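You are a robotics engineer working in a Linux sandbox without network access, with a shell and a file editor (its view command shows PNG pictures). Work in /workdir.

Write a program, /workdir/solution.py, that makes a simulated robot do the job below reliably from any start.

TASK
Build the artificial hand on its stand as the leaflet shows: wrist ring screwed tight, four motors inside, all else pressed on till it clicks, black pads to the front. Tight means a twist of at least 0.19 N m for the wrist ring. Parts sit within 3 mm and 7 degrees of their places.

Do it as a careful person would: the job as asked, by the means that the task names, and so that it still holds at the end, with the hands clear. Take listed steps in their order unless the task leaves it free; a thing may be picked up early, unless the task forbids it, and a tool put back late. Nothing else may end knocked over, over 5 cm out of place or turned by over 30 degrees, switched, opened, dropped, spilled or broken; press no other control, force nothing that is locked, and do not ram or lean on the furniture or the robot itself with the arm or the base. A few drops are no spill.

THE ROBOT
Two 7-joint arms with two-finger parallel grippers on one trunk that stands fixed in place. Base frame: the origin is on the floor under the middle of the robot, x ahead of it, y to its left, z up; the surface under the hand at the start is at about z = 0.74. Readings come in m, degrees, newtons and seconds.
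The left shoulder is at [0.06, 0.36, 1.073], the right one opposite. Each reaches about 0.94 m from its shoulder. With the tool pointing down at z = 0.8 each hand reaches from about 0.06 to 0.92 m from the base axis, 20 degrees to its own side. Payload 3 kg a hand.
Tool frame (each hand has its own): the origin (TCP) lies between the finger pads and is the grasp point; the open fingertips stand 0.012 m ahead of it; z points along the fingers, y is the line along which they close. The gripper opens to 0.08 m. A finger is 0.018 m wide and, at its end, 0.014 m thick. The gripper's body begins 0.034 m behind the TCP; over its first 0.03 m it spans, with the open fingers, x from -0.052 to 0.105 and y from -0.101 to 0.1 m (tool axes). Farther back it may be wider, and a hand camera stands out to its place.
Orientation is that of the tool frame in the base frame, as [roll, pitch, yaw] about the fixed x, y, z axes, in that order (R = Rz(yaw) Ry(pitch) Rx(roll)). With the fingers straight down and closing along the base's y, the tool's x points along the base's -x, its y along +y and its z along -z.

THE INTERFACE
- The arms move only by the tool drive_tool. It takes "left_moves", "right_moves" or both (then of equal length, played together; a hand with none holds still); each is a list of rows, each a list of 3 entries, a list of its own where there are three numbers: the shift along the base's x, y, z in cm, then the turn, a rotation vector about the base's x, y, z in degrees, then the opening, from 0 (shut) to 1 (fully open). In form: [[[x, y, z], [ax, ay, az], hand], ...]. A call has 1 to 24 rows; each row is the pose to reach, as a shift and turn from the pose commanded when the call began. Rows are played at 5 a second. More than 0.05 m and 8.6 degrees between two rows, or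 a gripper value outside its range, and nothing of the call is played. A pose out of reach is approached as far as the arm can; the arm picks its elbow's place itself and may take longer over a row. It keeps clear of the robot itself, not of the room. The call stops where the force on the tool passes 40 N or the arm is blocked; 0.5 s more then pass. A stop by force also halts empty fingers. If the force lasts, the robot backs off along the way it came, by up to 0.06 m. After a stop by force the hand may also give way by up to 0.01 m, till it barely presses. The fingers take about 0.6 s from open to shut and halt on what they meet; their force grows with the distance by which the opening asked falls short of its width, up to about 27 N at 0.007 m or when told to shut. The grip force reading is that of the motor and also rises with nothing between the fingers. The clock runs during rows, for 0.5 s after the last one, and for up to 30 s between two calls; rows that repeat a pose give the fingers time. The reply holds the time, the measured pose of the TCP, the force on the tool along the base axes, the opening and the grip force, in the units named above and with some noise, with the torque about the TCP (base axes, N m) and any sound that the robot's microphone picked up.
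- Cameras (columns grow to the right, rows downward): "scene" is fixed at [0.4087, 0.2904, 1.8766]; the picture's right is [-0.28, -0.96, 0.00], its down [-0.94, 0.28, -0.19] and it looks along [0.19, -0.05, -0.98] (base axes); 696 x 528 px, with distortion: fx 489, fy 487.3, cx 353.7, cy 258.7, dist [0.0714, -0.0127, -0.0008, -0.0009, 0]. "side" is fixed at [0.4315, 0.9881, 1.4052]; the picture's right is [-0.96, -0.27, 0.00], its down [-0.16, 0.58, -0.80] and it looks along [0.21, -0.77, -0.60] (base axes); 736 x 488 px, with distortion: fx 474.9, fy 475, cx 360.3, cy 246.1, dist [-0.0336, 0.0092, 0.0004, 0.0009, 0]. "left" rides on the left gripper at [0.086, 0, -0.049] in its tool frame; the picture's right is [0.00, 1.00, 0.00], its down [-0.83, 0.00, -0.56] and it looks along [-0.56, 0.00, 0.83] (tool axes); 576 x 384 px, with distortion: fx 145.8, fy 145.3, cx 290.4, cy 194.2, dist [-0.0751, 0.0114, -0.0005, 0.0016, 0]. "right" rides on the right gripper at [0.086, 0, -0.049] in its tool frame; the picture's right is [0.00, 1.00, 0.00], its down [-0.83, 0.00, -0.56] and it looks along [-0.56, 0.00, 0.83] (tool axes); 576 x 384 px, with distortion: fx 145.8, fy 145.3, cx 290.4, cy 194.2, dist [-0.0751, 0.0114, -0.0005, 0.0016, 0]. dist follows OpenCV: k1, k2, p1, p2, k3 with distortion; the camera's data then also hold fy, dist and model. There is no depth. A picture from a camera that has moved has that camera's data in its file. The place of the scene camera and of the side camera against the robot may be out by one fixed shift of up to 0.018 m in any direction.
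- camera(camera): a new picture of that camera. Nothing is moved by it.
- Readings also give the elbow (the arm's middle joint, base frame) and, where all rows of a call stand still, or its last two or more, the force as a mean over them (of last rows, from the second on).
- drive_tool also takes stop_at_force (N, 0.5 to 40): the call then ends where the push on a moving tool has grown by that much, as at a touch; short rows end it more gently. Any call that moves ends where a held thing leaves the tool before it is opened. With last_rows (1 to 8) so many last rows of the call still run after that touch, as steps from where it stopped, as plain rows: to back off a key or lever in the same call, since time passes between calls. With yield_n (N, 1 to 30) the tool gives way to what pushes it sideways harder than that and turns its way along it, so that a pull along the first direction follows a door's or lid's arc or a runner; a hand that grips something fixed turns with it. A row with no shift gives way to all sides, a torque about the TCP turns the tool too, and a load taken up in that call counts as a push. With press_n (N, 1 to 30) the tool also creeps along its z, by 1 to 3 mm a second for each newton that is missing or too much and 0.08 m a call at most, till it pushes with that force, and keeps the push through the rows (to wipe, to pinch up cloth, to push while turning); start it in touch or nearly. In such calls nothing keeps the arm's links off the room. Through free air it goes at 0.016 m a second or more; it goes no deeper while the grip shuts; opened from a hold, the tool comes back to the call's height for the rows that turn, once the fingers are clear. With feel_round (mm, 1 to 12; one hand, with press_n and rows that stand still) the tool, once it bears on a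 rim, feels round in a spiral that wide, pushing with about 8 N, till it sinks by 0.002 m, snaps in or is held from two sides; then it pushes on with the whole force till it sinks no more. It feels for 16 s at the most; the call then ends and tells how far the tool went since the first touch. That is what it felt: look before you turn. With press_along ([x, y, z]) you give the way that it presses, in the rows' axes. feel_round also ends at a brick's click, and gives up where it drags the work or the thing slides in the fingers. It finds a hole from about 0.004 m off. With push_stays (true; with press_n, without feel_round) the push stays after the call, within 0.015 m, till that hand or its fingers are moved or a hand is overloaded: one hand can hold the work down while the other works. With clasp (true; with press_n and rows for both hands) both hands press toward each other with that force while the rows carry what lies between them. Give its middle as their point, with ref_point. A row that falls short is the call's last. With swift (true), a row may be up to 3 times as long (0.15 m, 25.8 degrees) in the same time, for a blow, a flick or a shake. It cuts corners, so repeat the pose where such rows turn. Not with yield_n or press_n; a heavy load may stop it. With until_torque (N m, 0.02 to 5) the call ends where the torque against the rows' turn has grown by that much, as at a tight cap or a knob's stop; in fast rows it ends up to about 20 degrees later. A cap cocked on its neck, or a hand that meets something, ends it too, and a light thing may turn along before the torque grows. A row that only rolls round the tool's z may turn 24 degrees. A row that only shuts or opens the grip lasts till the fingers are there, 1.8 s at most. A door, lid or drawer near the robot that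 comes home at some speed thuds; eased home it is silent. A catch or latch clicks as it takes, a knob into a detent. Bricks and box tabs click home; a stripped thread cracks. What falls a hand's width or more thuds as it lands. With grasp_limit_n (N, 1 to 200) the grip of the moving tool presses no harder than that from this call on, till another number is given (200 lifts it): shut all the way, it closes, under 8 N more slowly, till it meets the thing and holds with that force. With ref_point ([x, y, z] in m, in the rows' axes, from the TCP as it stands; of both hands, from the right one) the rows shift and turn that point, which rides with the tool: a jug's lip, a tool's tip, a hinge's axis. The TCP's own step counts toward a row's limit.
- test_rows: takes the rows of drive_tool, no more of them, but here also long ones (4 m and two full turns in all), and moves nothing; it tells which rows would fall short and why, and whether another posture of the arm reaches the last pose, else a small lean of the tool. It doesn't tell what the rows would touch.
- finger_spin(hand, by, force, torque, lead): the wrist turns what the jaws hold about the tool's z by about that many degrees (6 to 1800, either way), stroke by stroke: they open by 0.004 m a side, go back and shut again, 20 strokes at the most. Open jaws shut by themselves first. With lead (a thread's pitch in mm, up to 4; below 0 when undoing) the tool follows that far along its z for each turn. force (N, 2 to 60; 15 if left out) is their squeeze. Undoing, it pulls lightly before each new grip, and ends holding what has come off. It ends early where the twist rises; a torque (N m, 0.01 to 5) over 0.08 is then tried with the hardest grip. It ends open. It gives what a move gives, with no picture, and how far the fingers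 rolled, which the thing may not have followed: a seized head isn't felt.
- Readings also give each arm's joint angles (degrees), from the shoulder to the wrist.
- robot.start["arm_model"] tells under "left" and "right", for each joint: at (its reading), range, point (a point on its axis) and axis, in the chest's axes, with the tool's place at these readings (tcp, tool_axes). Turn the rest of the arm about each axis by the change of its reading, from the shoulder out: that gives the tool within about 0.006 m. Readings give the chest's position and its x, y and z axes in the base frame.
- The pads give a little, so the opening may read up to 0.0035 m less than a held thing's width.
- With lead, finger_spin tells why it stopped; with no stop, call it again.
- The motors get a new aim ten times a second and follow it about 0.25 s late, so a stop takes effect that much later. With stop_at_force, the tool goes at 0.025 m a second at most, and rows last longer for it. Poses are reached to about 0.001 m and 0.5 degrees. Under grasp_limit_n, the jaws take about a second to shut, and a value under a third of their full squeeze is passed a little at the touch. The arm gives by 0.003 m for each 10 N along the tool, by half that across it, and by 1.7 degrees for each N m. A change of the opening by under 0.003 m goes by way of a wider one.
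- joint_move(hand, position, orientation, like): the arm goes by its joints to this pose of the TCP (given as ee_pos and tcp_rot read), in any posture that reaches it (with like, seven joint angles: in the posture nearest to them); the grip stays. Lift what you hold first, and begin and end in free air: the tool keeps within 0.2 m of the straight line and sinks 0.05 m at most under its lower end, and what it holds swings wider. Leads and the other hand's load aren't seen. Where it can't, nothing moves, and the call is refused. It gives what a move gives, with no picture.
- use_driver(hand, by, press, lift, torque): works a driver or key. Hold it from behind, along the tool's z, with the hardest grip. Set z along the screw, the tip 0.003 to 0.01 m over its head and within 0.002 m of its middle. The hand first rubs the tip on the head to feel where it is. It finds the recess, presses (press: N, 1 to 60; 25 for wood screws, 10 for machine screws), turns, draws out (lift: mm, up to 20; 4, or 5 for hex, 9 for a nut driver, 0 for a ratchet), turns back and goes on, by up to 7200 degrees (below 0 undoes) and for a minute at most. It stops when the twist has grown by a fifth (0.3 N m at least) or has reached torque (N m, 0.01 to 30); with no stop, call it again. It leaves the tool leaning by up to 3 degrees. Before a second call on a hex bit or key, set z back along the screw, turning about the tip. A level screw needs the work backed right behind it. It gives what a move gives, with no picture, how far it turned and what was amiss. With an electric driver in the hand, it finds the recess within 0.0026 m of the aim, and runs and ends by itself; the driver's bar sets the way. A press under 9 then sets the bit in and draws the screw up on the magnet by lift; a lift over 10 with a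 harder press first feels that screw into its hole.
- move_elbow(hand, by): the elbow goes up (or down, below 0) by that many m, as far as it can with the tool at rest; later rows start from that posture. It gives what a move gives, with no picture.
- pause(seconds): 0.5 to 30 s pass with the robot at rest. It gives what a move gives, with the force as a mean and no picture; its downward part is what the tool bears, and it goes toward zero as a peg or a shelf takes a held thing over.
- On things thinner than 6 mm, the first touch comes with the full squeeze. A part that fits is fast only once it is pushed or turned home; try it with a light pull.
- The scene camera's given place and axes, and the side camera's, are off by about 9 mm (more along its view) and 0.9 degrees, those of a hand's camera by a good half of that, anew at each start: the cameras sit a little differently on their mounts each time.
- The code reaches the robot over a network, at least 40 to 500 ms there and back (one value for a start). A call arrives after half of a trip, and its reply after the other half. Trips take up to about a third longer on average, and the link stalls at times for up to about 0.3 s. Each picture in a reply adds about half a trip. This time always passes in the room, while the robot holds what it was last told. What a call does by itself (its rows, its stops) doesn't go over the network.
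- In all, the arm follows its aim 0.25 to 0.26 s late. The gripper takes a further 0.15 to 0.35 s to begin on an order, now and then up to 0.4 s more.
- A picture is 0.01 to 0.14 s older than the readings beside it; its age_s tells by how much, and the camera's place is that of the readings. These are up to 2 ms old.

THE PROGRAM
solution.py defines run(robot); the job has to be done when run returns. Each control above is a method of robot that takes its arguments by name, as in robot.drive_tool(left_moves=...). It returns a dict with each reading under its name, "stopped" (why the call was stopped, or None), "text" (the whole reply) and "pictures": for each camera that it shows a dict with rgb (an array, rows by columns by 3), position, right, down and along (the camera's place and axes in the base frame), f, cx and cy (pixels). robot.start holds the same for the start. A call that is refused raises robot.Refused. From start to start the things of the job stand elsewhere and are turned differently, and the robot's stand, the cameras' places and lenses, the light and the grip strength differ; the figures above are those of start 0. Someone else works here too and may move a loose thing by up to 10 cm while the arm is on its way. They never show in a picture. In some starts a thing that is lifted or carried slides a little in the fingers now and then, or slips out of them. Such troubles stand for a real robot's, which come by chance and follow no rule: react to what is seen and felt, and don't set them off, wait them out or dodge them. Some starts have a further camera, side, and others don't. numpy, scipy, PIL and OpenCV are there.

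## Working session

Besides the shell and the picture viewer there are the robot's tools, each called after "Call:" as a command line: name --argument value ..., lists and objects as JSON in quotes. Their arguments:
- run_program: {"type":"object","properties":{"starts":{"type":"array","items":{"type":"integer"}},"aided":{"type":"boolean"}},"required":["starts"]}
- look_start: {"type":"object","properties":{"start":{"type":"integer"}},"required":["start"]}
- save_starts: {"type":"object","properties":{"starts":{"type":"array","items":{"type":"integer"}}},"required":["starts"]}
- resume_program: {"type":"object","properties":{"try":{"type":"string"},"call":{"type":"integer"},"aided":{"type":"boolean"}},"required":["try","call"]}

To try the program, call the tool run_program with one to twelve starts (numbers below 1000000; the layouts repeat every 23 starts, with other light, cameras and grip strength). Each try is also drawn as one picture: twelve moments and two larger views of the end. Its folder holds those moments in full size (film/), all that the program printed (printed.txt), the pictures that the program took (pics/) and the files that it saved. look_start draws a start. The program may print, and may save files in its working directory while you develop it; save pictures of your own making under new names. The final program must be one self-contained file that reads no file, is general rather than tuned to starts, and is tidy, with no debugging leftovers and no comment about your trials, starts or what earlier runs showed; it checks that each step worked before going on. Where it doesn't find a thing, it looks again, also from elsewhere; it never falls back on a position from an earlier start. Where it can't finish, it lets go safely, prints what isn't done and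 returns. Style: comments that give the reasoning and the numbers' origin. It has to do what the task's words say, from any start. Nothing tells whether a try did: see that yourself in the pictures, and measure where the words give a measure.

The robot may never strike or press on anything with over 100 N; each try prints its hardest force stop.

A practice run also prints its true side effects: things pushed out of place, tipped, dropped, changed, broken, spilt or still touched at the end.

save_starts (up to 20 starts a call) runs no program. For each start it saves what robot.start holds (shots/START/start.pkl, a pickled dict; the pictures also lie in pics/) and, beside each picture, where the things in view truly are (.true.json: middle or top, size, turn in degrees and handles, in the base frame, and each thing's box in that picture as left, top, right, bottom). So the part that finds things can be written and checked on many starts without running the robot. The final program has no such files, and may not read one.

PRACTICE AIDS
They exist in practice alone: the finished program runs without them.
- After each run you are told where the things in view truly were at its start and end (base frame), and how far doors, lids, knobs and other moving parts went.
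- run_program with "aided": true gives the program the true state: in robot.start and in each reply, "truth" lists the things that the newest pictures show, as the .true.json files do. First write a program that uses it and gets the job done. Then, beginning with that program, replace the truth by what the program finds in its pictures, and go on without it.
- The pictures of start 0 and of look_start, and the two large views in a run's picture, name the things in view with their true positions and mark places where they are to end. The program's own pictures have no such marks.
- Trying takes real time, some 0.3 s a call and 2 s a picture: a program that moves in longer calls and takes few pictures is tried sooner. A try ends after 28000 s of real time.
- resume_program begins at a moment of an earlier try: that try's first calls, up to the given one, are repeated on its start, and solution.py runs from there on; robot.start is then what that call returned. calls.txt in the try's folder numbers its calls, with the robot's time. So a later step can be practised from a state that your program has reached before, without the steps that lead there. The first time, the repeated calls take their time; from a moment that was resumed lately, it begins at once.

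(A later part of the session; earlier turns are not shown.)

```bash
cd /workdir; cat src/50_finding*
```

```text
# ------------------------------------------------------------------------------------------
# Finding things by their colours
# ------------------------------------------------------------------------------------------

# Mean and spread of (lightness, warmth, greenness), all counted from the table's colour in the same
# camera, which takes out the light and the colour cast. The spreads are two to three standard deviations.
COLOURS = {
    'table': ((0, 0.01, 0), (0.7, 0.11, 0.08)),
    'wood': ((0, 0.87, 0.03), (0.8, 0.22, 0.08)),
    'white': ((0.3, 0.39, -0.02), (0.7, 0.16, 0.1)),
    'steel': ((0.2, 0.4, -0.02), (0.85, 0.17, 0.1)),
    'dark': ((-0.6, 0.26, -0.03), (0.65, 0.12, 0.1)),
    'black': ((-1.35, 0.34, -0.03), (0.7, 0.3, 0.2)),
    'mirror': ((-0.5, 0.3, 0), (0.9, 0.7, 0.2)),
    'blue': ((-0.5, -1.15, 0.02), (1.2, 0.75, 0.25)),
    'yellow': ((-0.2, 1.45, 0.38), (1.0, 0.75, 0.25)),
    'gold': ((-0.4, 1.7, 0.38), (1.0, 0.9, 0.28)),
    'orange': ((-0.3, 1.7, -0.15), (1.0, 0.8, 0.2)),
    'any': ((0, 0, 0), (99, 99, 99))}
SIGHT = 0.36  # beyond this a finger link is under 8 pixels wide

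ORIGIN = np.array([0.2, -0.8])  # the maps cover what the arms can reach, and a margin
EXTENT = np.array([1.0, 1.8])
CELL = 2 * MM


def colour_features(rgb):
    red, green, blue = np.moveaxis(np.log(rgb.astype(np.float32) + 8), -1, 0)
    return np.stack([(red + green + blue) / 3, red - blue, green - (red + blue) / 2], -1)


def grid(cell, height):
    x, y = (np.arange(cell / 2, size, cell) + start for start, size in zip(ORIGIN, EXTENT))
    return np.stack(np.meshgrid(x, y, [height], indexing='ij'), -1)[:, :, 0]


def look_up(chart, points):
    """The values of a map under points; beyond the map, those of its border."""
    scale = np.float32(chart.shape[0] / EXTENT[0])
    i, j = (np.clip(((points[..., k] - np.float32(ORIGIN[k])) * scale).astype(np.int32), 0, chart.shape[k] - 1) for k in (0, 1))
    return chart[i, j]


def room_around(mask):
    """For each cell of a map, the distance to the nearest one outside the mask."""
    return cv2.distanceTransform(mask.astype(np.uint8), cv2.DIST_L2, 5) * (EXTENT[0] / mask.shape[0])


def learn_table_colour(camera, views):
    """The bare table fills most of what lies right under the camera over the work area."""
    cells = grid(5 * CELL, TABLE).reshape(-1, 3)
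    cells = cells[(cells[:, 0] > 0.55) & (cells[:, 0] < 0.88)]
    colours = []
    for view in views:
        index, span, seen = view.locate(cells)
        colours.append(colour_features(view.rgb.reshape(-1, 3)[index[seen & (span < 0.28)]]))
    colours = np.vstack(colours)
    camera.table_colour = np.median(colours[colours[:, 1] < np.percentile(colours[:, 1], 70)], 0)


class Evidence:
    """One picture sorted by colour, with how well each pixel is accounted for so far (0 to 1)."""

    def __init__(self, view):
        self.view = view
        features = colour_features(cv2.GaussianBlur(view.rgb.astype(np.float32), (3, 3), 0.6))
        features = (features - view.camera.table_colour).reshape(-1, 3).T.astype(np.float32)
        self.fits = np.empty((len(COLOURS), features.shape[1]), np.float16)
        for k, (mean, spread) in enumerate(COLOURS.values()):
            self.fits[k] = np.exp(-0.5 * sum(((f - m) / s) ** 2 for f, m, s in zip(features, mean, spread)) ** 2)
        mirror = list(COLOURS).index('mirror')  # a motor's can also takes on the colours around it
        self.fits[mirror] = np.maximum(self.fits[mirror], np.maximum(self.fit('table'), self.fit('wood')))
        self.depth = view.camera.hand_depth(view.width).ravel().copy()
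        self.background = self.known = None

    def fit(self, material):
        return self.fits[list(COLOURS).index(material)]

    def set_background(self, beyond):
        """Table and racks account for their own colours; what lies beyond the table top may have any."""
        pose = self.view.pose.astype(np.float32)
        rays = self.view.camera.rays.reshape(-1, 3) @ pose[:3, :3].T
        ground = pose[:3, 3] + rays * ((TABLE - pose[2, 3]) / np.minimum(rays[:, 2:], -1e-3))
        self.background = np.maximum(np.maximum(self.fit('table'), self.fit('wood')),
                                     np.where(look_up(beyond, ground), 0.8, 0.35)).astype(np.float32)
        self.known = self.background.copy()

    def account_for(self, thing):
        camera = inverse(thing.pose) @ self.view.pose
        middle = carry(inverse(camera), thing.shape.middle[None])[0]
        rays, span = self.view.camera.rays.reshape(-1, 3), np.linalg.norm(middle)
        cone = np.sqrt(1 - (thing.shape.radius / span) ** 2) if span > thing.shape.radius else -1
        near = np.flatnonzero(rays @ unit(middle).astype(np.float32) > cone)
        if len(near):
            piece, depth = thing.shape.cast(camera[:3, 3], rays[near] @ camera[:3, :3].T)
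            front = depth < self.depth[near]
            near, colour = near[front], colour_numbers(thing.shape.materials[:-1])[piece[front]]
            self.depth[near] = depth[front]
            self.known[near] = np.maximum(self.fits[colour, near], self.background[near])

    def gain(self, kind, poses, thinning=1, afresh=False):
        """For each pose of a part: the pixels that it accounts for better than before, and all that it covers."""
        points, normals, materials = (column[::thinning] for column in kind.skin)
        poses, eye = poses.astype(np.float32), self.view.pose[:3, 3].astype(np.float32)
        points = carry(poses, points.astype(np.float32))
        index, span, seen = self.view.locate(points, self.depth)
        facing = ((eye - points) * (normals.astype(np.float32) @ np.swapaxes(poses[:, :3, :3], 1, 2))).sum(-1)
        area = seen * (materials != 'any') * np.maximum(facing, 0) / (span * (span ** 2 + 0.1 ** 2))
        area *= thinning * (kind.spacing * self.view.camera.matrix[0, 0]) ** 2
        better = self.fits[colour_numbers(materials), index] - (self.background if afresh else self.known)[index]
        return np.array([(area * better).sum(1), area.sum(1)])


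def colour_numbers(materials):
    return np.array([list(COLOURS).index(material) for material in materials])


def chart_bare_table(evidence):
    """Maps of the cells in which some picture shows the bare table, and of those that any picture shows."""
    cells = grid(CELL, TABLE)
    bare, shown = np.zeros((2,) + cells.shape[:2])
    for item in evidence:
        window = np.ix_(*(np.abs(line - at) < SIGHT for line, at in zip((cells[:, 0, 0], cells[0, :, 1]), item.view.pose[:2, 3])))
        index, span, seen = item.view.locate(cells[window], item.depth)
        weight = (seen & (span < 1.3 * SIGHT)) / span ** 2
        bare[window] += weight * (item.fit('table')[index] > 0.5)
        shown[window] += weight
    return bare > 0.2 * shown + 1e-6, shown > 0


def nearest(evidence, point, count):
    """The pictures that show a point from nearest by."""
    ranked = []
    for k, item in enumerate(evidence):
        _, span, seen = item.view.locate(point + 12 * MM * np.r_[np.eye(3), -np.eye(3)])
        if seen.sum() >= 2 and span.mean() < SIGHT + 0.06:
            ranked.append((span.mean() / np.sqrt(seen.mean()), k))
    return [evidence[k] for _, k in sorted(ranked)[:count]]


def likely_spots(evidence, kind, area, count):
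    """Where the pictures agree that something of a part's colour is, of which nothing is known yet."""
    cell, best = 2 * CELL, 0
    inside = look_up(area, grid(cell, TABLE))
    for height in (8, 18, 30, 42):
        points = grid(cell, TABLE + height * MM)[inside]
        total, weights = np.zeros((2, len(points)))
        for item in evidence:
            near = np.flatnonzero(np.abs(points[:, 1] - item.view.pose[1, 3]) < SIGHT)
            index, span, seen = item.view.locate(points[near], item.depth)
            weight = (seen & (span < SIGHT + 0.06)) / (span ** 2 + 0.1 ** 2)
            fit = item.fit(kind.colour)[index]
            if 'black' in kind.shape.materials:
                fit = np.maximum(fit, 0.6 * item.fit('black')[index])
            total[near] += weight * (fit - item.known[index])
            weights[near] += weight
        chart = np.zeros(inside.shape)
        chart[inside] = np.maximum(total / (weights + 20), 0)  # 20 is the weight of one picture from 0.2 m
        best = np.maximum(best, ndimage.gaussian_filter(chart, kind.shape.radius / 6 / cell))
    peaks = (best == ndimage.maximum_filter(best, 2 * int(kind.shape.radius / 2 / cell) + 1)) & (best > 0.04)
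    return grid(cell, TABLE)[peaks][np.argsort(-best[peaks])[:count]]


SUPPORTS = (0, 11 * MM)  # the table; a rack or the stand's plate


def best_poses(evidence, kind, spot):
    """Tries a part near a spot in all its resting poses and headings, from coarse to fine steps.

    Gives the best pose, and the best in another way of resting if that comes close.
    """
    def poses_of(trials):
        x, y, heading, support, rest = trials.T
        return frame(place=np.c_[x, y, TABLE + support]) @ about('z', heading) @ kind.rests[rest.astype(int)]

    def ranked(trials, thinning):
        poses = poses_of(trials)
        gains = sum(item.gain(kind, poses, thinning)[0] for item in evidence)
        return trials[np.argsort(-gains)], -np.sort(-gains)

    def refined(trials):
        for level, kept in ((2, 5), (4, 2), (8, 1)):
            around = np.array(list(itertools.product(*[(-1, 0, 1)] * 3, [0], [0]))) * [step, step, turn, 0, 0] / level
            trials, gains = ranked((trials[:kept, None] + around).reshape(-1, 5), 2 if level == 2 else 1)
        return gains[0], poses_of(trials[:1])[0]

    step, turn = kind.shape.radius / 4, 30
    steps = step * np.array([(i, j) for i in range(-2, 3) for j in range(-2, 3) if i * i + j * j <= 5])
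    trials = np.array([(*(spot[:2] + aside), heading, support, rest) for aside in steps for heading in range(0, 360, turn)
                       for support in SUPPORTS for rest in range(len(kind.rests))])
    trials, gains = ranked(ranked(trials, 8)[0][:300], 2)
    if gains[0] <= 0:
        return []
    ways = list(dict.fromkeys(map(tuple, trials[:, 3:])))
    ways = ways[:3] + [way for way in ways[3:] if way[1] == 0]  # standing upright is always tried
    results = sorted((refined(trials[(trials[:, 3:] == way).all(1)]) for way in ways), key=lambda result: -result[0])
    return [pose for gain, pose in results[:2] if gain > 0.85 * results[0][0]]


def settle(thing, others):
    """Fits a thing to its pictures. Where it turns out to rest on a face, that pins its tilt and height."""
    pose, support = fit_outline(thing.shape, thing.pose, thing.views, others, spread=(6, 6, 3, 4, 4, 15))
    thing.pose = pose
    downs = (thing.kind.twins[:, None, :3, :3] @ -thing.kind.rests[None, :, 2, :3, None]).reshape(-1, 3)
    downs = downs @ pose[:3, :3].T
    down = downs[downs[:, 2].argmin()]
    if down[2] < -np.cos(np.radians(4)):
        thing.pose = moved_about(pose, thing.middle, np.r_[0, 0, 0, np.cross(down, [0, 0, -1])])
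        on_table = thing.foot < TABLE + 1.5 * MM
        thing.pose = raised(thing.pose, (TABLE - thing.foot) * on_table)
        thing.pose, support = fit_outline(thing.shape, thing.pose, thing.views, others, reaches=(2, 1.5),
                                          spread=(3, 3, 0 if on_table else 3, 0, 0, 10))
    return support


def find_things(evidence, kinds, wanted, known, area):
    """Finds up to `wanted[kind]` more things of each of some kinds that have the same colour.

    Each spot is tried as every kind. The guess that accounts for most pixels is taken first, and
    then hides what lies behind it from the other guesses.
    """
    found = []

    def rate(guess):
        gains = np.array([item.gain(guess.kind, guess.pose[None])[:, 0] for item in guess.evidence])
        guess.gain, guess.share = gains[:, 0].sum(), gains[:, 0].sum() / (gains[:, 1].sum() + 20)
        guess.worst = (gains[:, 0] / (gains[:, 1] + 40)).min()
        return guess.share > 0.12 and guess.support > 0.3 and guess.worst > -0.3

    def lacking(kind):
        return wanted[kind] - sum(thing.kind is kind for thing in found)

    for _ in range(3):
        guesses, count = [], len(found)
        for spot in likely_spots(evidence, kinds[0], area, sum(map(lacking, kinds)) + 3):
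            near = nearest(evidence, spot + [0, 0, 0.025], 7)
            for kind in filter(lacking, kinds):
                for pose in best_poses(near, kind, spot) if near else ():
                    guess = Thing(kind, pose, [item.view for item in near])
                    guess.evidence, guess.support = near, settle(guess, known + found)
                    guesses.append(guess)
        LOG.extend(guesses); [rate(g) for g in guesses]
        while True:
            guesses = [guess for guess in guesses if lacking(guess.kind)
                       and not any(overlap(guess, thing) for thing in known + found) and rate(guess)]
            if not guesses:
                break
            best = max(guesses, key=lambda guess: guess.share * guess.support)
            found.append(best)
            guesses.remove(best)
            for item in evidence:
                item.account_for(best)
        if len(found) == count or not any(map(lacking, kinds)):
            break
    return found


LOG = []


def overlap(a, b):
    points = carry(inverse(b.pose) @ a.pose, np.vstack([a.kind.skin[0], a.shape.middle]))
    return (b.shape.depth_inside(points) > 3 * MM).any()
```

```bash
cd /workdir; cat src/55_scene* dev/survey.py dev/data.py dev/det.py dev/build.py dev/rec.py
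```

```text
def find_leaflet(points, bare):
    """The leaflet is the one tall thing: a leaning plane full of features, over a strip that hides the table."""
    points = points[(points[:, 2] > TABLE + 0.03) & (look_up(room_around(~bare), points) < 0.12)]
    best, random = [], np.random.default_rng(0)
    for _ in range(600 * (len(points) >= 3)):
        a, b, c = random.choice(points, 3, replace=False)
        normal = unit(np.cross(b - a, c - a))
        on_plane = points[np.abs((points - a) @ normal) < 4 * MM]
        if 0.25 < abs(normal[2]) < 0.75 and len(on_plane) > len(best):
            best = on_plane
    if len(best) < 20:
        raise Trouble('the leaflet was not found')
    middle = np.median(best, 0)
    normal = np.linalg.svd(best - best.mean(0))[2][2]
    normal *= np.sign(normal[2])
    lean = normal[2] / np.hypot(*normal[:2])  # how far it goes back for each metre of height
    pose = shift(*best.mean(0)[:2], TABLE) @ about('z', np.degrees(np.arctan2(-normal[1], -normal[0])))
    pose = pose @ shift(-lean * (best[:, 2].mean() - TABLE), 0, 0)
    along = carry(inverse(pose), middle[None])[0, 1] + np.arange(0, 0.45, CELL)[:, None] * [-1, 1]
    ends = [line[np.argmax(look_up(bare, carry(pose, np.c_[0 * line + 0.012, line, 0 * line])) | (line == line[-1]))]
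            for line in along.T]
    height = 300  # mm; its top is out of the hand cameras' sight, and the scene camera shows it lower
    corners = [(x, y / MM + np.sign(y) * 4, z) for y in ends for x, z in ((-3, 0), (lean * height - 3, height), (250, 0))]
    return Thing(Kind('leaflet', Shape([('any', corners)]), rests=np.eye(4)[None]), pose)


class Scene:
    """What is known of the table: its map, the things on it, and the part in the hand."""

    def __init__(self):
        self.things = []
        self.beyond = self.bare = self.floor = None

    def of_kind(self, name):
        return [thing for thing in self.things if thing.kind.name == name]

    @property
    def loose(self):
        return [thing for thing in self.things if thing.kind.name not in ('stand', 'leaflet') and not thing.built]

    def others(self, thing):
        return [other for other in self.things if other is not thing]

    def missing(self):
        return {kind: kind.count - len(self.of_kind(name)) for name, kind in KINDS.items() if len(self.of_kind(name)) < kind.count}

    def evidence(self, views):
        items = [Evidence(view) for view in views]
        for item in items:
            item.set_background(self.beyond)
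            for thing in self.things:
                item.account_for(thing)
        return items

    def take_stock(self, cameras, views):
        """Calibrates the cameras, maps the table and finds the things, all from one round of pictures."""
        points = calibrate_on_features(cameras, views)
        for camera in cameras:
            learn_table_colour(camera, [view for view in views if view.camera is camera])
        bare = chart_bare_table([Evidence(view) for view in views])[0]
        # Where a disc wider than the stand fits without showing the table, there is floor or furniture.
        self.beyond = room_around(room_around(~bare) <= 0.066) < 0.07
        self.things = [find_leaflet(points, bare)]
        evidence = self.search(views)
        calibrate_on_things(cameras, self.things[1:])
        for thing in self.things[1:]:
            settle(thing, self.others(thing))
        self.chart_floor(evidence)

    def chart_floor(self, evidence):
        """Maps the low clutter. Racks are 12 mm high, and their pegs 21 mm."""
        bare, shown = chart_bare_table(evidence)
        bare = bare[tuple(ndimage.distance_transform_edt(~shown, return_distances=False, return_indices=True))]
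        self.bare = room_around(room_around(~bare) <= 6 * MM) > 6 * MM  # thinner marks are shadows
        labels = ndimage.label(self.bare)[0]
        table = cv2.convexHull(np.argwhere(labels == np.bincount(labels[labels > 0]).argmax())[:, ::-1].astype(np.int32))
        top = cv2.fillConvexPoly(np.zeros(bare.shape, np.uint8), table, 1).astype(bool)
        self.bare &= top
        clutter = ~self.bare & (room_around(top) > 8 * MM)
        self.floor = (TABLE + 12 * MM * clutter + 9 * MM * (room_around(clutter) > 15 * MM)).astype(np.float32)

    def search(self, views):
        """Looks in fresh pictures for whatever is missing; large things first, as they could hold small ones."""
        evidence = self.evidence(views)
        for _, kinds in itertools.groupby(KINDS.values(), lambda kind: kind.colour):
            wanted = {kind: self.missing().get(kind, 0) for kind in kinds}
            if any(wanted.values()):
                self.things += find_things(evidence, list(wanted), wanted, self.things, ~self.beyond)
        self.drop_moved(evidence)
        return evidence

    def drop_moved(self, evidence):
        """Forgets the loose parts in whose place a picture shows something else, and returns them."""
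        moved = []
        for thing in self.loose:
            gains = np.array([item.gain(thing.kind, thing.pose[None], afresh=True)[:, 0] for item in evidence])
            thing.check = (gains[:, 0] / (gains[:, 1] + 40)).min()
            if thing.check < -0.3:
                self.things.remove(thing)
                moved.append(thing)
        return moved
SURVEY = {'right': [(0.60, -0.31, -20, 0), (0.60, -0.13, 20, 0), (0.60, 0.05, -20, 0), (0.70, 0.02, -85, -10), (0.74, -0.13, -25, 5), (0.74, -0.31, 25, 5),
                    (0.76, -0.31, 100, -10), (0.79, -0.26, 160, -20), (0.79, -0.06, 190, -20)],
          'left': [(0.60, 0.62, 20, 0), (0.60, 0.44, -20, 0), (0.60, 0.26, 20, 0), (0.60, 0.10, -20, 0), (0.72, 0.03, 60, -5), (0.74, 0.13, 10, 5), (0.74, 0.28, -25, 5),
                   (0.74, 0.44, 25, 5), (0.74, 0.62, -25, 5), (0.76, 0.62, -130, -15), (0.79, 0.44, -175, -20), (0.79, 0.26, -160, -20), (0.79, 0.08, -190, -20), (0.77, 0.22, -90, -5)]}
def run(robot):
    link=Link(robot); arms={s:Arm(link,s) for s in('left','right')}
    def to(a,G,settle=0):
        r=a.play(blend(a.pose,G,a.turn_to(G)),settle)
        e=distance(a.pose,G)
        if r['stopped'] or e>0.004: print('!!',a.side,G[:3,3],r['stopped'],e,a.read('joint angles'))
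    def park(a): to(a,tool_pose((0.38,np.sign(a.shoulder[1])*0.48,1.05),0))
    park(arms['left']); park(arms['right'])
    link.call('camera',camera='scene')
    for s in('right','left'):
        a=arms[s]
        for i,(x,y,h,t) in enumerate(SURVEY[s]):
            G=tool_pose((x,y,0.875),h,t)
            to(a,G,2); link.call('camera',camera=s)
        if s=='right':
            a.go(raised(a.pose,0.05)); park(a)
    print(link.readings['time'])
import sys,glob,pickle; sys.path.insert(0,'/workdir/dev')
import numpy as np, cv2
from sheet import sheet
def log(path):
    out=[]
    with open(path if path.endswith('.pkl') else path+'/log.pkl','rb') as f:
        while True:
            try: out.append(pickle.load(f))
            except (EOFError,pickle.UnpicklingError): return out
import sol, time
from sol import *
np.set_printoptions(precision=4,suppress=True,linewidth=200)
RUNS={int(p.split('start')[-1]):p for p in sorted(glob.glob('/workdir/runs/01[789]_start*'))}
class Replay:
    class Refused(Exception): pass
    def __init__(s,L): s.L=L; s.start=L[0][2]; s.i=1
    def camera(s,camera): return s.L[s.i][2]
def survey(st):
    L=log(RUNS[st]); R=Replay(L); link=Link(R); arms={s:Arm(link,s) for s in('left','right')}; cams={s:Camera(a) for s,a in arms.items()}; V=[]; truth=None
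    for i,(n,k,r) in enumerate(L):
        if 'left_ee_pos' in r: link.readings=r
        if n=='camera' and k['camera'] in cams: R.i=i; V.append(cams[k['camera']].shoot())
        if n=='camera' and k['camera']=='scene': truth=r['truth']
    return link,arms,cams,V,truth
def vec(M): return np.round(np.r_[M[:3,3]*1e3,np.degrees(rotation_vector(M[:3,:3]))],2)
SH={'finger motor':MOTOR,'wrist ring':RING,'hand palm':PALM,'knuckle bar':BAR,'finger link':LINK,'fingertip':TIP,'thumb link':THUMB_LINK}
def calibrated(st):
    link,arms,cams,V,truth=survey(st); c=pickle.load(open('/workdir/dev/cal.pkl','rb'))[st]
    for cam,e in zip(cams.values(),c['err']): cam.error=e
    return link,arms,cams,V,truth,c
def scatter(sets,xr,yr,size=480,tag=''):
    im=np.full((size,size,3),255,np.uint8)
    for x in np.linspace(*xr,8)[1:-1]: u=int((x-xr[0])/(xr[1]-xr[0])*size); im[:,u]=225; cv2.putText(im,'%.2f'%x,(u-14,size-4),0,0.35,(0,0,0),1)
    for y in np.linspace(*yr,8)[1:-1]: v=int((yr[1]-y)/(yr[1]-yr[0])*size); im[v]=225; cv2.putText(im,'%.2f'%y,(2,v),0,0.35,(0,0,0),1)
    for x,y,c in sets:
        u=((x-xr[0])/(xr[1]-xr[0])*size).astype(int); v=((yr[1]-y)/(yr[1]-yr[0])*size).astype(int); ok=(u>=0)&(v>=0)&(u<size)&(v<size); im[v[ok],u[ok]]=c
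    cv2.putText(im,tag,(50,14),0,0.5,(0,0,0),1); return im
def overlay(view,items,centre=None,size=200,radius=None,dots=True):
    "items: (shape,pose)"
    sh,P=items[0] if items else (None,None); c=carry(P,sh.middle[None])[0] if centre is None else np.array(centre); r=radius or sh.radius*1.25
    eye=view.pose[:3,3]; z=unit(c-eye); x=unit(np.cross(z,[0,0,1.]) if abs(z[2])<0.995 else -view.pose[:3,0]); y=np.cross(z,x); g=np.linspace(-r,r,size)
    X=c+g[None,:,None]*x+g[:,None,None]*y; uv=view.camera.project(carry(inverse(view.pose),X)).astype(np.float32)
    im=cv2.remap(view.rgb,uv[...,0],uv[...,1],cv2.INTER_CUBIC); im=np.clip(255*(im/255.)**0.7,0,255).astype(np.uint8)
    for sh,P in items if dots else ():
        pts=carry(P,sh.outline(carry(inverse(P),eye[None])[0],r/22)[0]); d=pts-eye; q=eye+d*(np.linalg.norm(c-eye)/(d@z))[:,None]-c
        for u,v in zip((q@x/r+1)*(size-1)/2,(q@y/r+1)*(size-1)/2): cv2.circle(im,(int(u*8),int(v*8)),5,(0,255,0),-1,cv2.LINE_AA,3)
    return im
from data import *
TN={'finger motor':'motor','hand palm':'palm'}
def errors(things,truth):
    out=[]; used=set()
    for t in truth:
        n=TN.get(t['name'],t['name']); c=[x for x in things if x.kind.name==n]
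        if not c: out.append(f'MISSING {n}'); continue
        x=min(c,key=lambda x:np.linalg.norm(x.middle-t['centre'])); d=(x.middle-t['centre'])*1e3
        tilt=np.degrees(np.arccos(np.clip(x.pose[2,2],-1,1))); dy=wrap(np.degrees(np.arctan2(x.pose[1,0],x.pose[0,0]))-t['yaw']) if len(x.kind.twins)==1 and tilt<20 else 0
        if np.abs(d).max()>2 or abs(dy)>4 or abs(tilt-t['tilt'])>4: out.append(f"{n} {t['centre']} d{d.round(1)} yaw{dy:.0f} tilt{tilt:.0f}/{t['tilt']}")
    for k in KINDS.values():
        if sum(x.kind is k for x in things)!=k.count: out.append(f'COUNT {k.name}')
    return out
def detect(st):
    link,arms,cams,V,truth=survey(st); sc=Scene(); LOG.clear(); sc.take_stock(list(cams.values()),V)
    out=dict(err=[c.error for c in cams.values()],col=[c.table_colour for c in cams.values()],things=[(t.kind.name,t.pose,[V.index(v) for v in t.views]) for t in sc.things[1:]],leaf=(sc.things[0].shape.pieces[0]/MM,sc.things[0].pose),maps=(sc.beyond,sc.bare,sc.floor))
    pickle.dump(out,open(f'/workdir/dev/cache/{st}.pkl','wb'))
    return sc,truth
def cached(st):
    link,arms,cams,V,truth=survey(st); c=pickle.load(open(f'/workdir/dev/cache/{st}.pkl','rb')); sc=Scene()
    for cam,e,col in zip(cams.values(),c['err'],c['col']): cam.error=e; cam.table_colour=col
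    sc.things=[Thing(Kind('leaflet',Shape([('any',c['leaf'][0])]),rests=np.eye(4)[None]),c['leaf'][1])]+[Thing(KINDS[n],P,[V[i] for i in vi]) for n,P,vi in c['things']]
    sc.beyond,sc.bare,sc.floor=c['maps']
    return link,arms,cams,V,sc
if __name__=='__main__':
    for st in map(int,sys.argv[1:]):
        t0=time.time(); sc,truth=detect(st); T=sc.things[1:]
        rej=[g for g in LOG if g not in T and not any(np.linalg.norm(g.middle-t.middle)<0.03 for t in T)]
        marg=min([(t.share*t.support/max([1e-3]+[g.share*g.support for g in LOG if np.linalg.norm(g.middle-t.middle)<0.015 and (g.kind is not t.kind or (len(t.kind.twins)==1 and angle_between(g.pose,t.pose)>20))]),t.kind.name) for t in T])
        w=min(T,key=lambda t:t.share*t.support); r=max(rej,key=lambda t:t.share*t.support) if rej else w
        print(st,round(time.time()-t0),'s weakest',w.kind.name,'%.2f %.2f'%(w.share,w.support),'best false',r.kind.name,'%.2f %.2f'%(r.share,r.support),'margin %.2f %s'%marg,'check %.2f'%min(t.check for t in sc.loose),'leaf %.3f'%np.ptp(sc.things[0].shape.corners[:,1]),errors(T,truth),flush=True)
        if len(sys.argv)==2:
            for g in LOG: print('*' if g in T else ' ',g.kind.name,g.middle.round(3),'gain %.0f share %.2f sup %.2f worst %.2f tilt %.0f'%(g.gain,g.share,g.support,g.worst,np.degrees(np.arccos(np.clip(g.pose[2,2],-1,1)))))
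import glob,sys
parts=sorted(glob.glob('/workdir/src/[0-9]*.py'))
src='\n\n'.join(open(p).read() for p in parts)
open('/workdir/dev/sol.py','w').write(src)
if len(sys.argv)>1:
    if sys.argv[1]!='final': src+='\n\n'+open('/workdir/dev/rec.py').read()+'\n\n'+(open(sys.argv[1]).read() if sys.argv[1]!='rec' else '')+'\nrun=recorded(run)\n'
    open('/workdir/solution.py','w').write(src)
import pickle, time as _time, traceback as _tb
class Recorder:
    def __init__(s,robot):
        s.r=robot; s.start=robot.start; s.Refused=robot.Refused; s.f=open('log.pkl','wb'); s.n=0
        pickle.dump(('start',{},robot.start),s.f)
    def __getattr__(s,name):
        def call(**k):
            r=getattr(s.r,name)(**k); s.n+=1; pickle.dump((name,k,r),s.f); s.f.flush(); return r
        return call
def recorded(f):
    def g(robot):
        t=_time.time(); c=_time.process_time()
        try: f(Recorder(robot))
        except Exception: print(_tb.format_exc())
        print('real s',round(_time.time()-t),'cpu',round(_time.process_time()-c))
    return g
```

View /workdir/start0/pics/000_side.png

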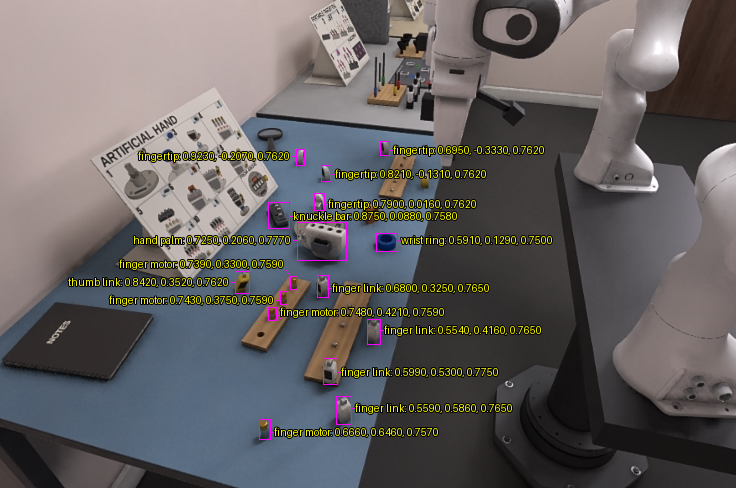

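```bash
cd /workdir; cat dev/sheet.py; ls v | head -50; ls dev/cache; du -sh runs; df -h /workdir | tail -1; ls runs/018_start4
```

```text
import sys,pickle,cv2,numpy as np
def sheet(ims,cols,name):
    h=max(i.shape[0] for i in ims); w=max(i.shape[1] for i in ims)
    ims=[np.pad(i,((0,h-i.shape[0]),(0,w-i.shape[1]),(0,0))) for i in ims]
    while len(ims)%cols: ims.append(np.zeros_like(ims[0]))
    cv2.imwrite('/workdir/v/'+name,np.vstack([np.hstack(ims[i:i+cols]) for i in range(0,len(ims),cols)])[:,:,::-1])
def crop(p,box,k,tag=None):
    x0,y0,x1,y1=box
    im=cv2.resize(np.ascontiguousarray(p["rgb"][y0:y1,x0:x1][::-1,::-1]),None,fx=k,fy=k,interpolation=cv2.INTER_CUBIC)
    cv2.putText(im,tag if tag is not None else p.get('tag',''),(5,18),0,0.6,(255,255,0),1); return im
def ortho(p,C,o,ex,ey,xr,yr,res,grid=10,tag=''):
    "plane o+a*ex+b*ey, a right, b up, ranges in mm"
    from cal import proj
    a=np.arange(xr[0],xr[1],res); b=np.arange(yr[1],yr[0],-res)
    X=np.array(o)+a[None,:,None]*1e-3*np.array(ex)+b[:,None,None]*1e-3*np.array(ey)
    Xc=(X-C[:3,3])@C[:3,:3]
    uv=proj(p,C,X).astype(np.float32); uv[(Xc[...,2]<0.3*np.linalg.norm(Xc,axis=-1))]=-9
    im=cv2.remap(p['rgb'],uv[...,0],uv[...,1],cv2.INTER_CUBIC)
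    im=np.clip(255*(im/255.)**0.75,0,255).astype(np.uint8)
    if grid:
        for u in np.arange(np.ceil(xr[0]/grid)*grid,xr[1],grid):
            x=int(round((u-xr[0])/res)); cv2.putText(im,'%d'%u,(x-8,im.shape[0]-3),0,0.33,(255,255,0),1)
            for v in np.arange(np.ceil(yr[0]/grid)*grid,yr[1],grid):
                y=int(round((yr[1]-v)/res)); cv2.circle(im,(x,y),1,(255,0,0),-1)
                cv2.putText(im,'%d'%v,(0,y+3),0,0.33,(255,255,0),1)
    cv2.putText(im,tag,(25,14),0,0.5,(0,255,0),1)
    return im
a.png
b.png
m0.png
m1.png
m2.png
m3.png
0.pkl
1.pkl
10.pkl
11.pkl
12.pkl
2.pkl
3.pkl
4.pkl
5.pkl
6.pkl
7.pkl
8.pkl
9.pkl
533M	runs
/dev/vda        252G  2.1G   80G   3% /
calls.txt
film.png
log.pkl
printed.txt
solution.py
```

```bash
cd /workdir; python dev/build.py dev/survey.py
```

```text
(no output)
```

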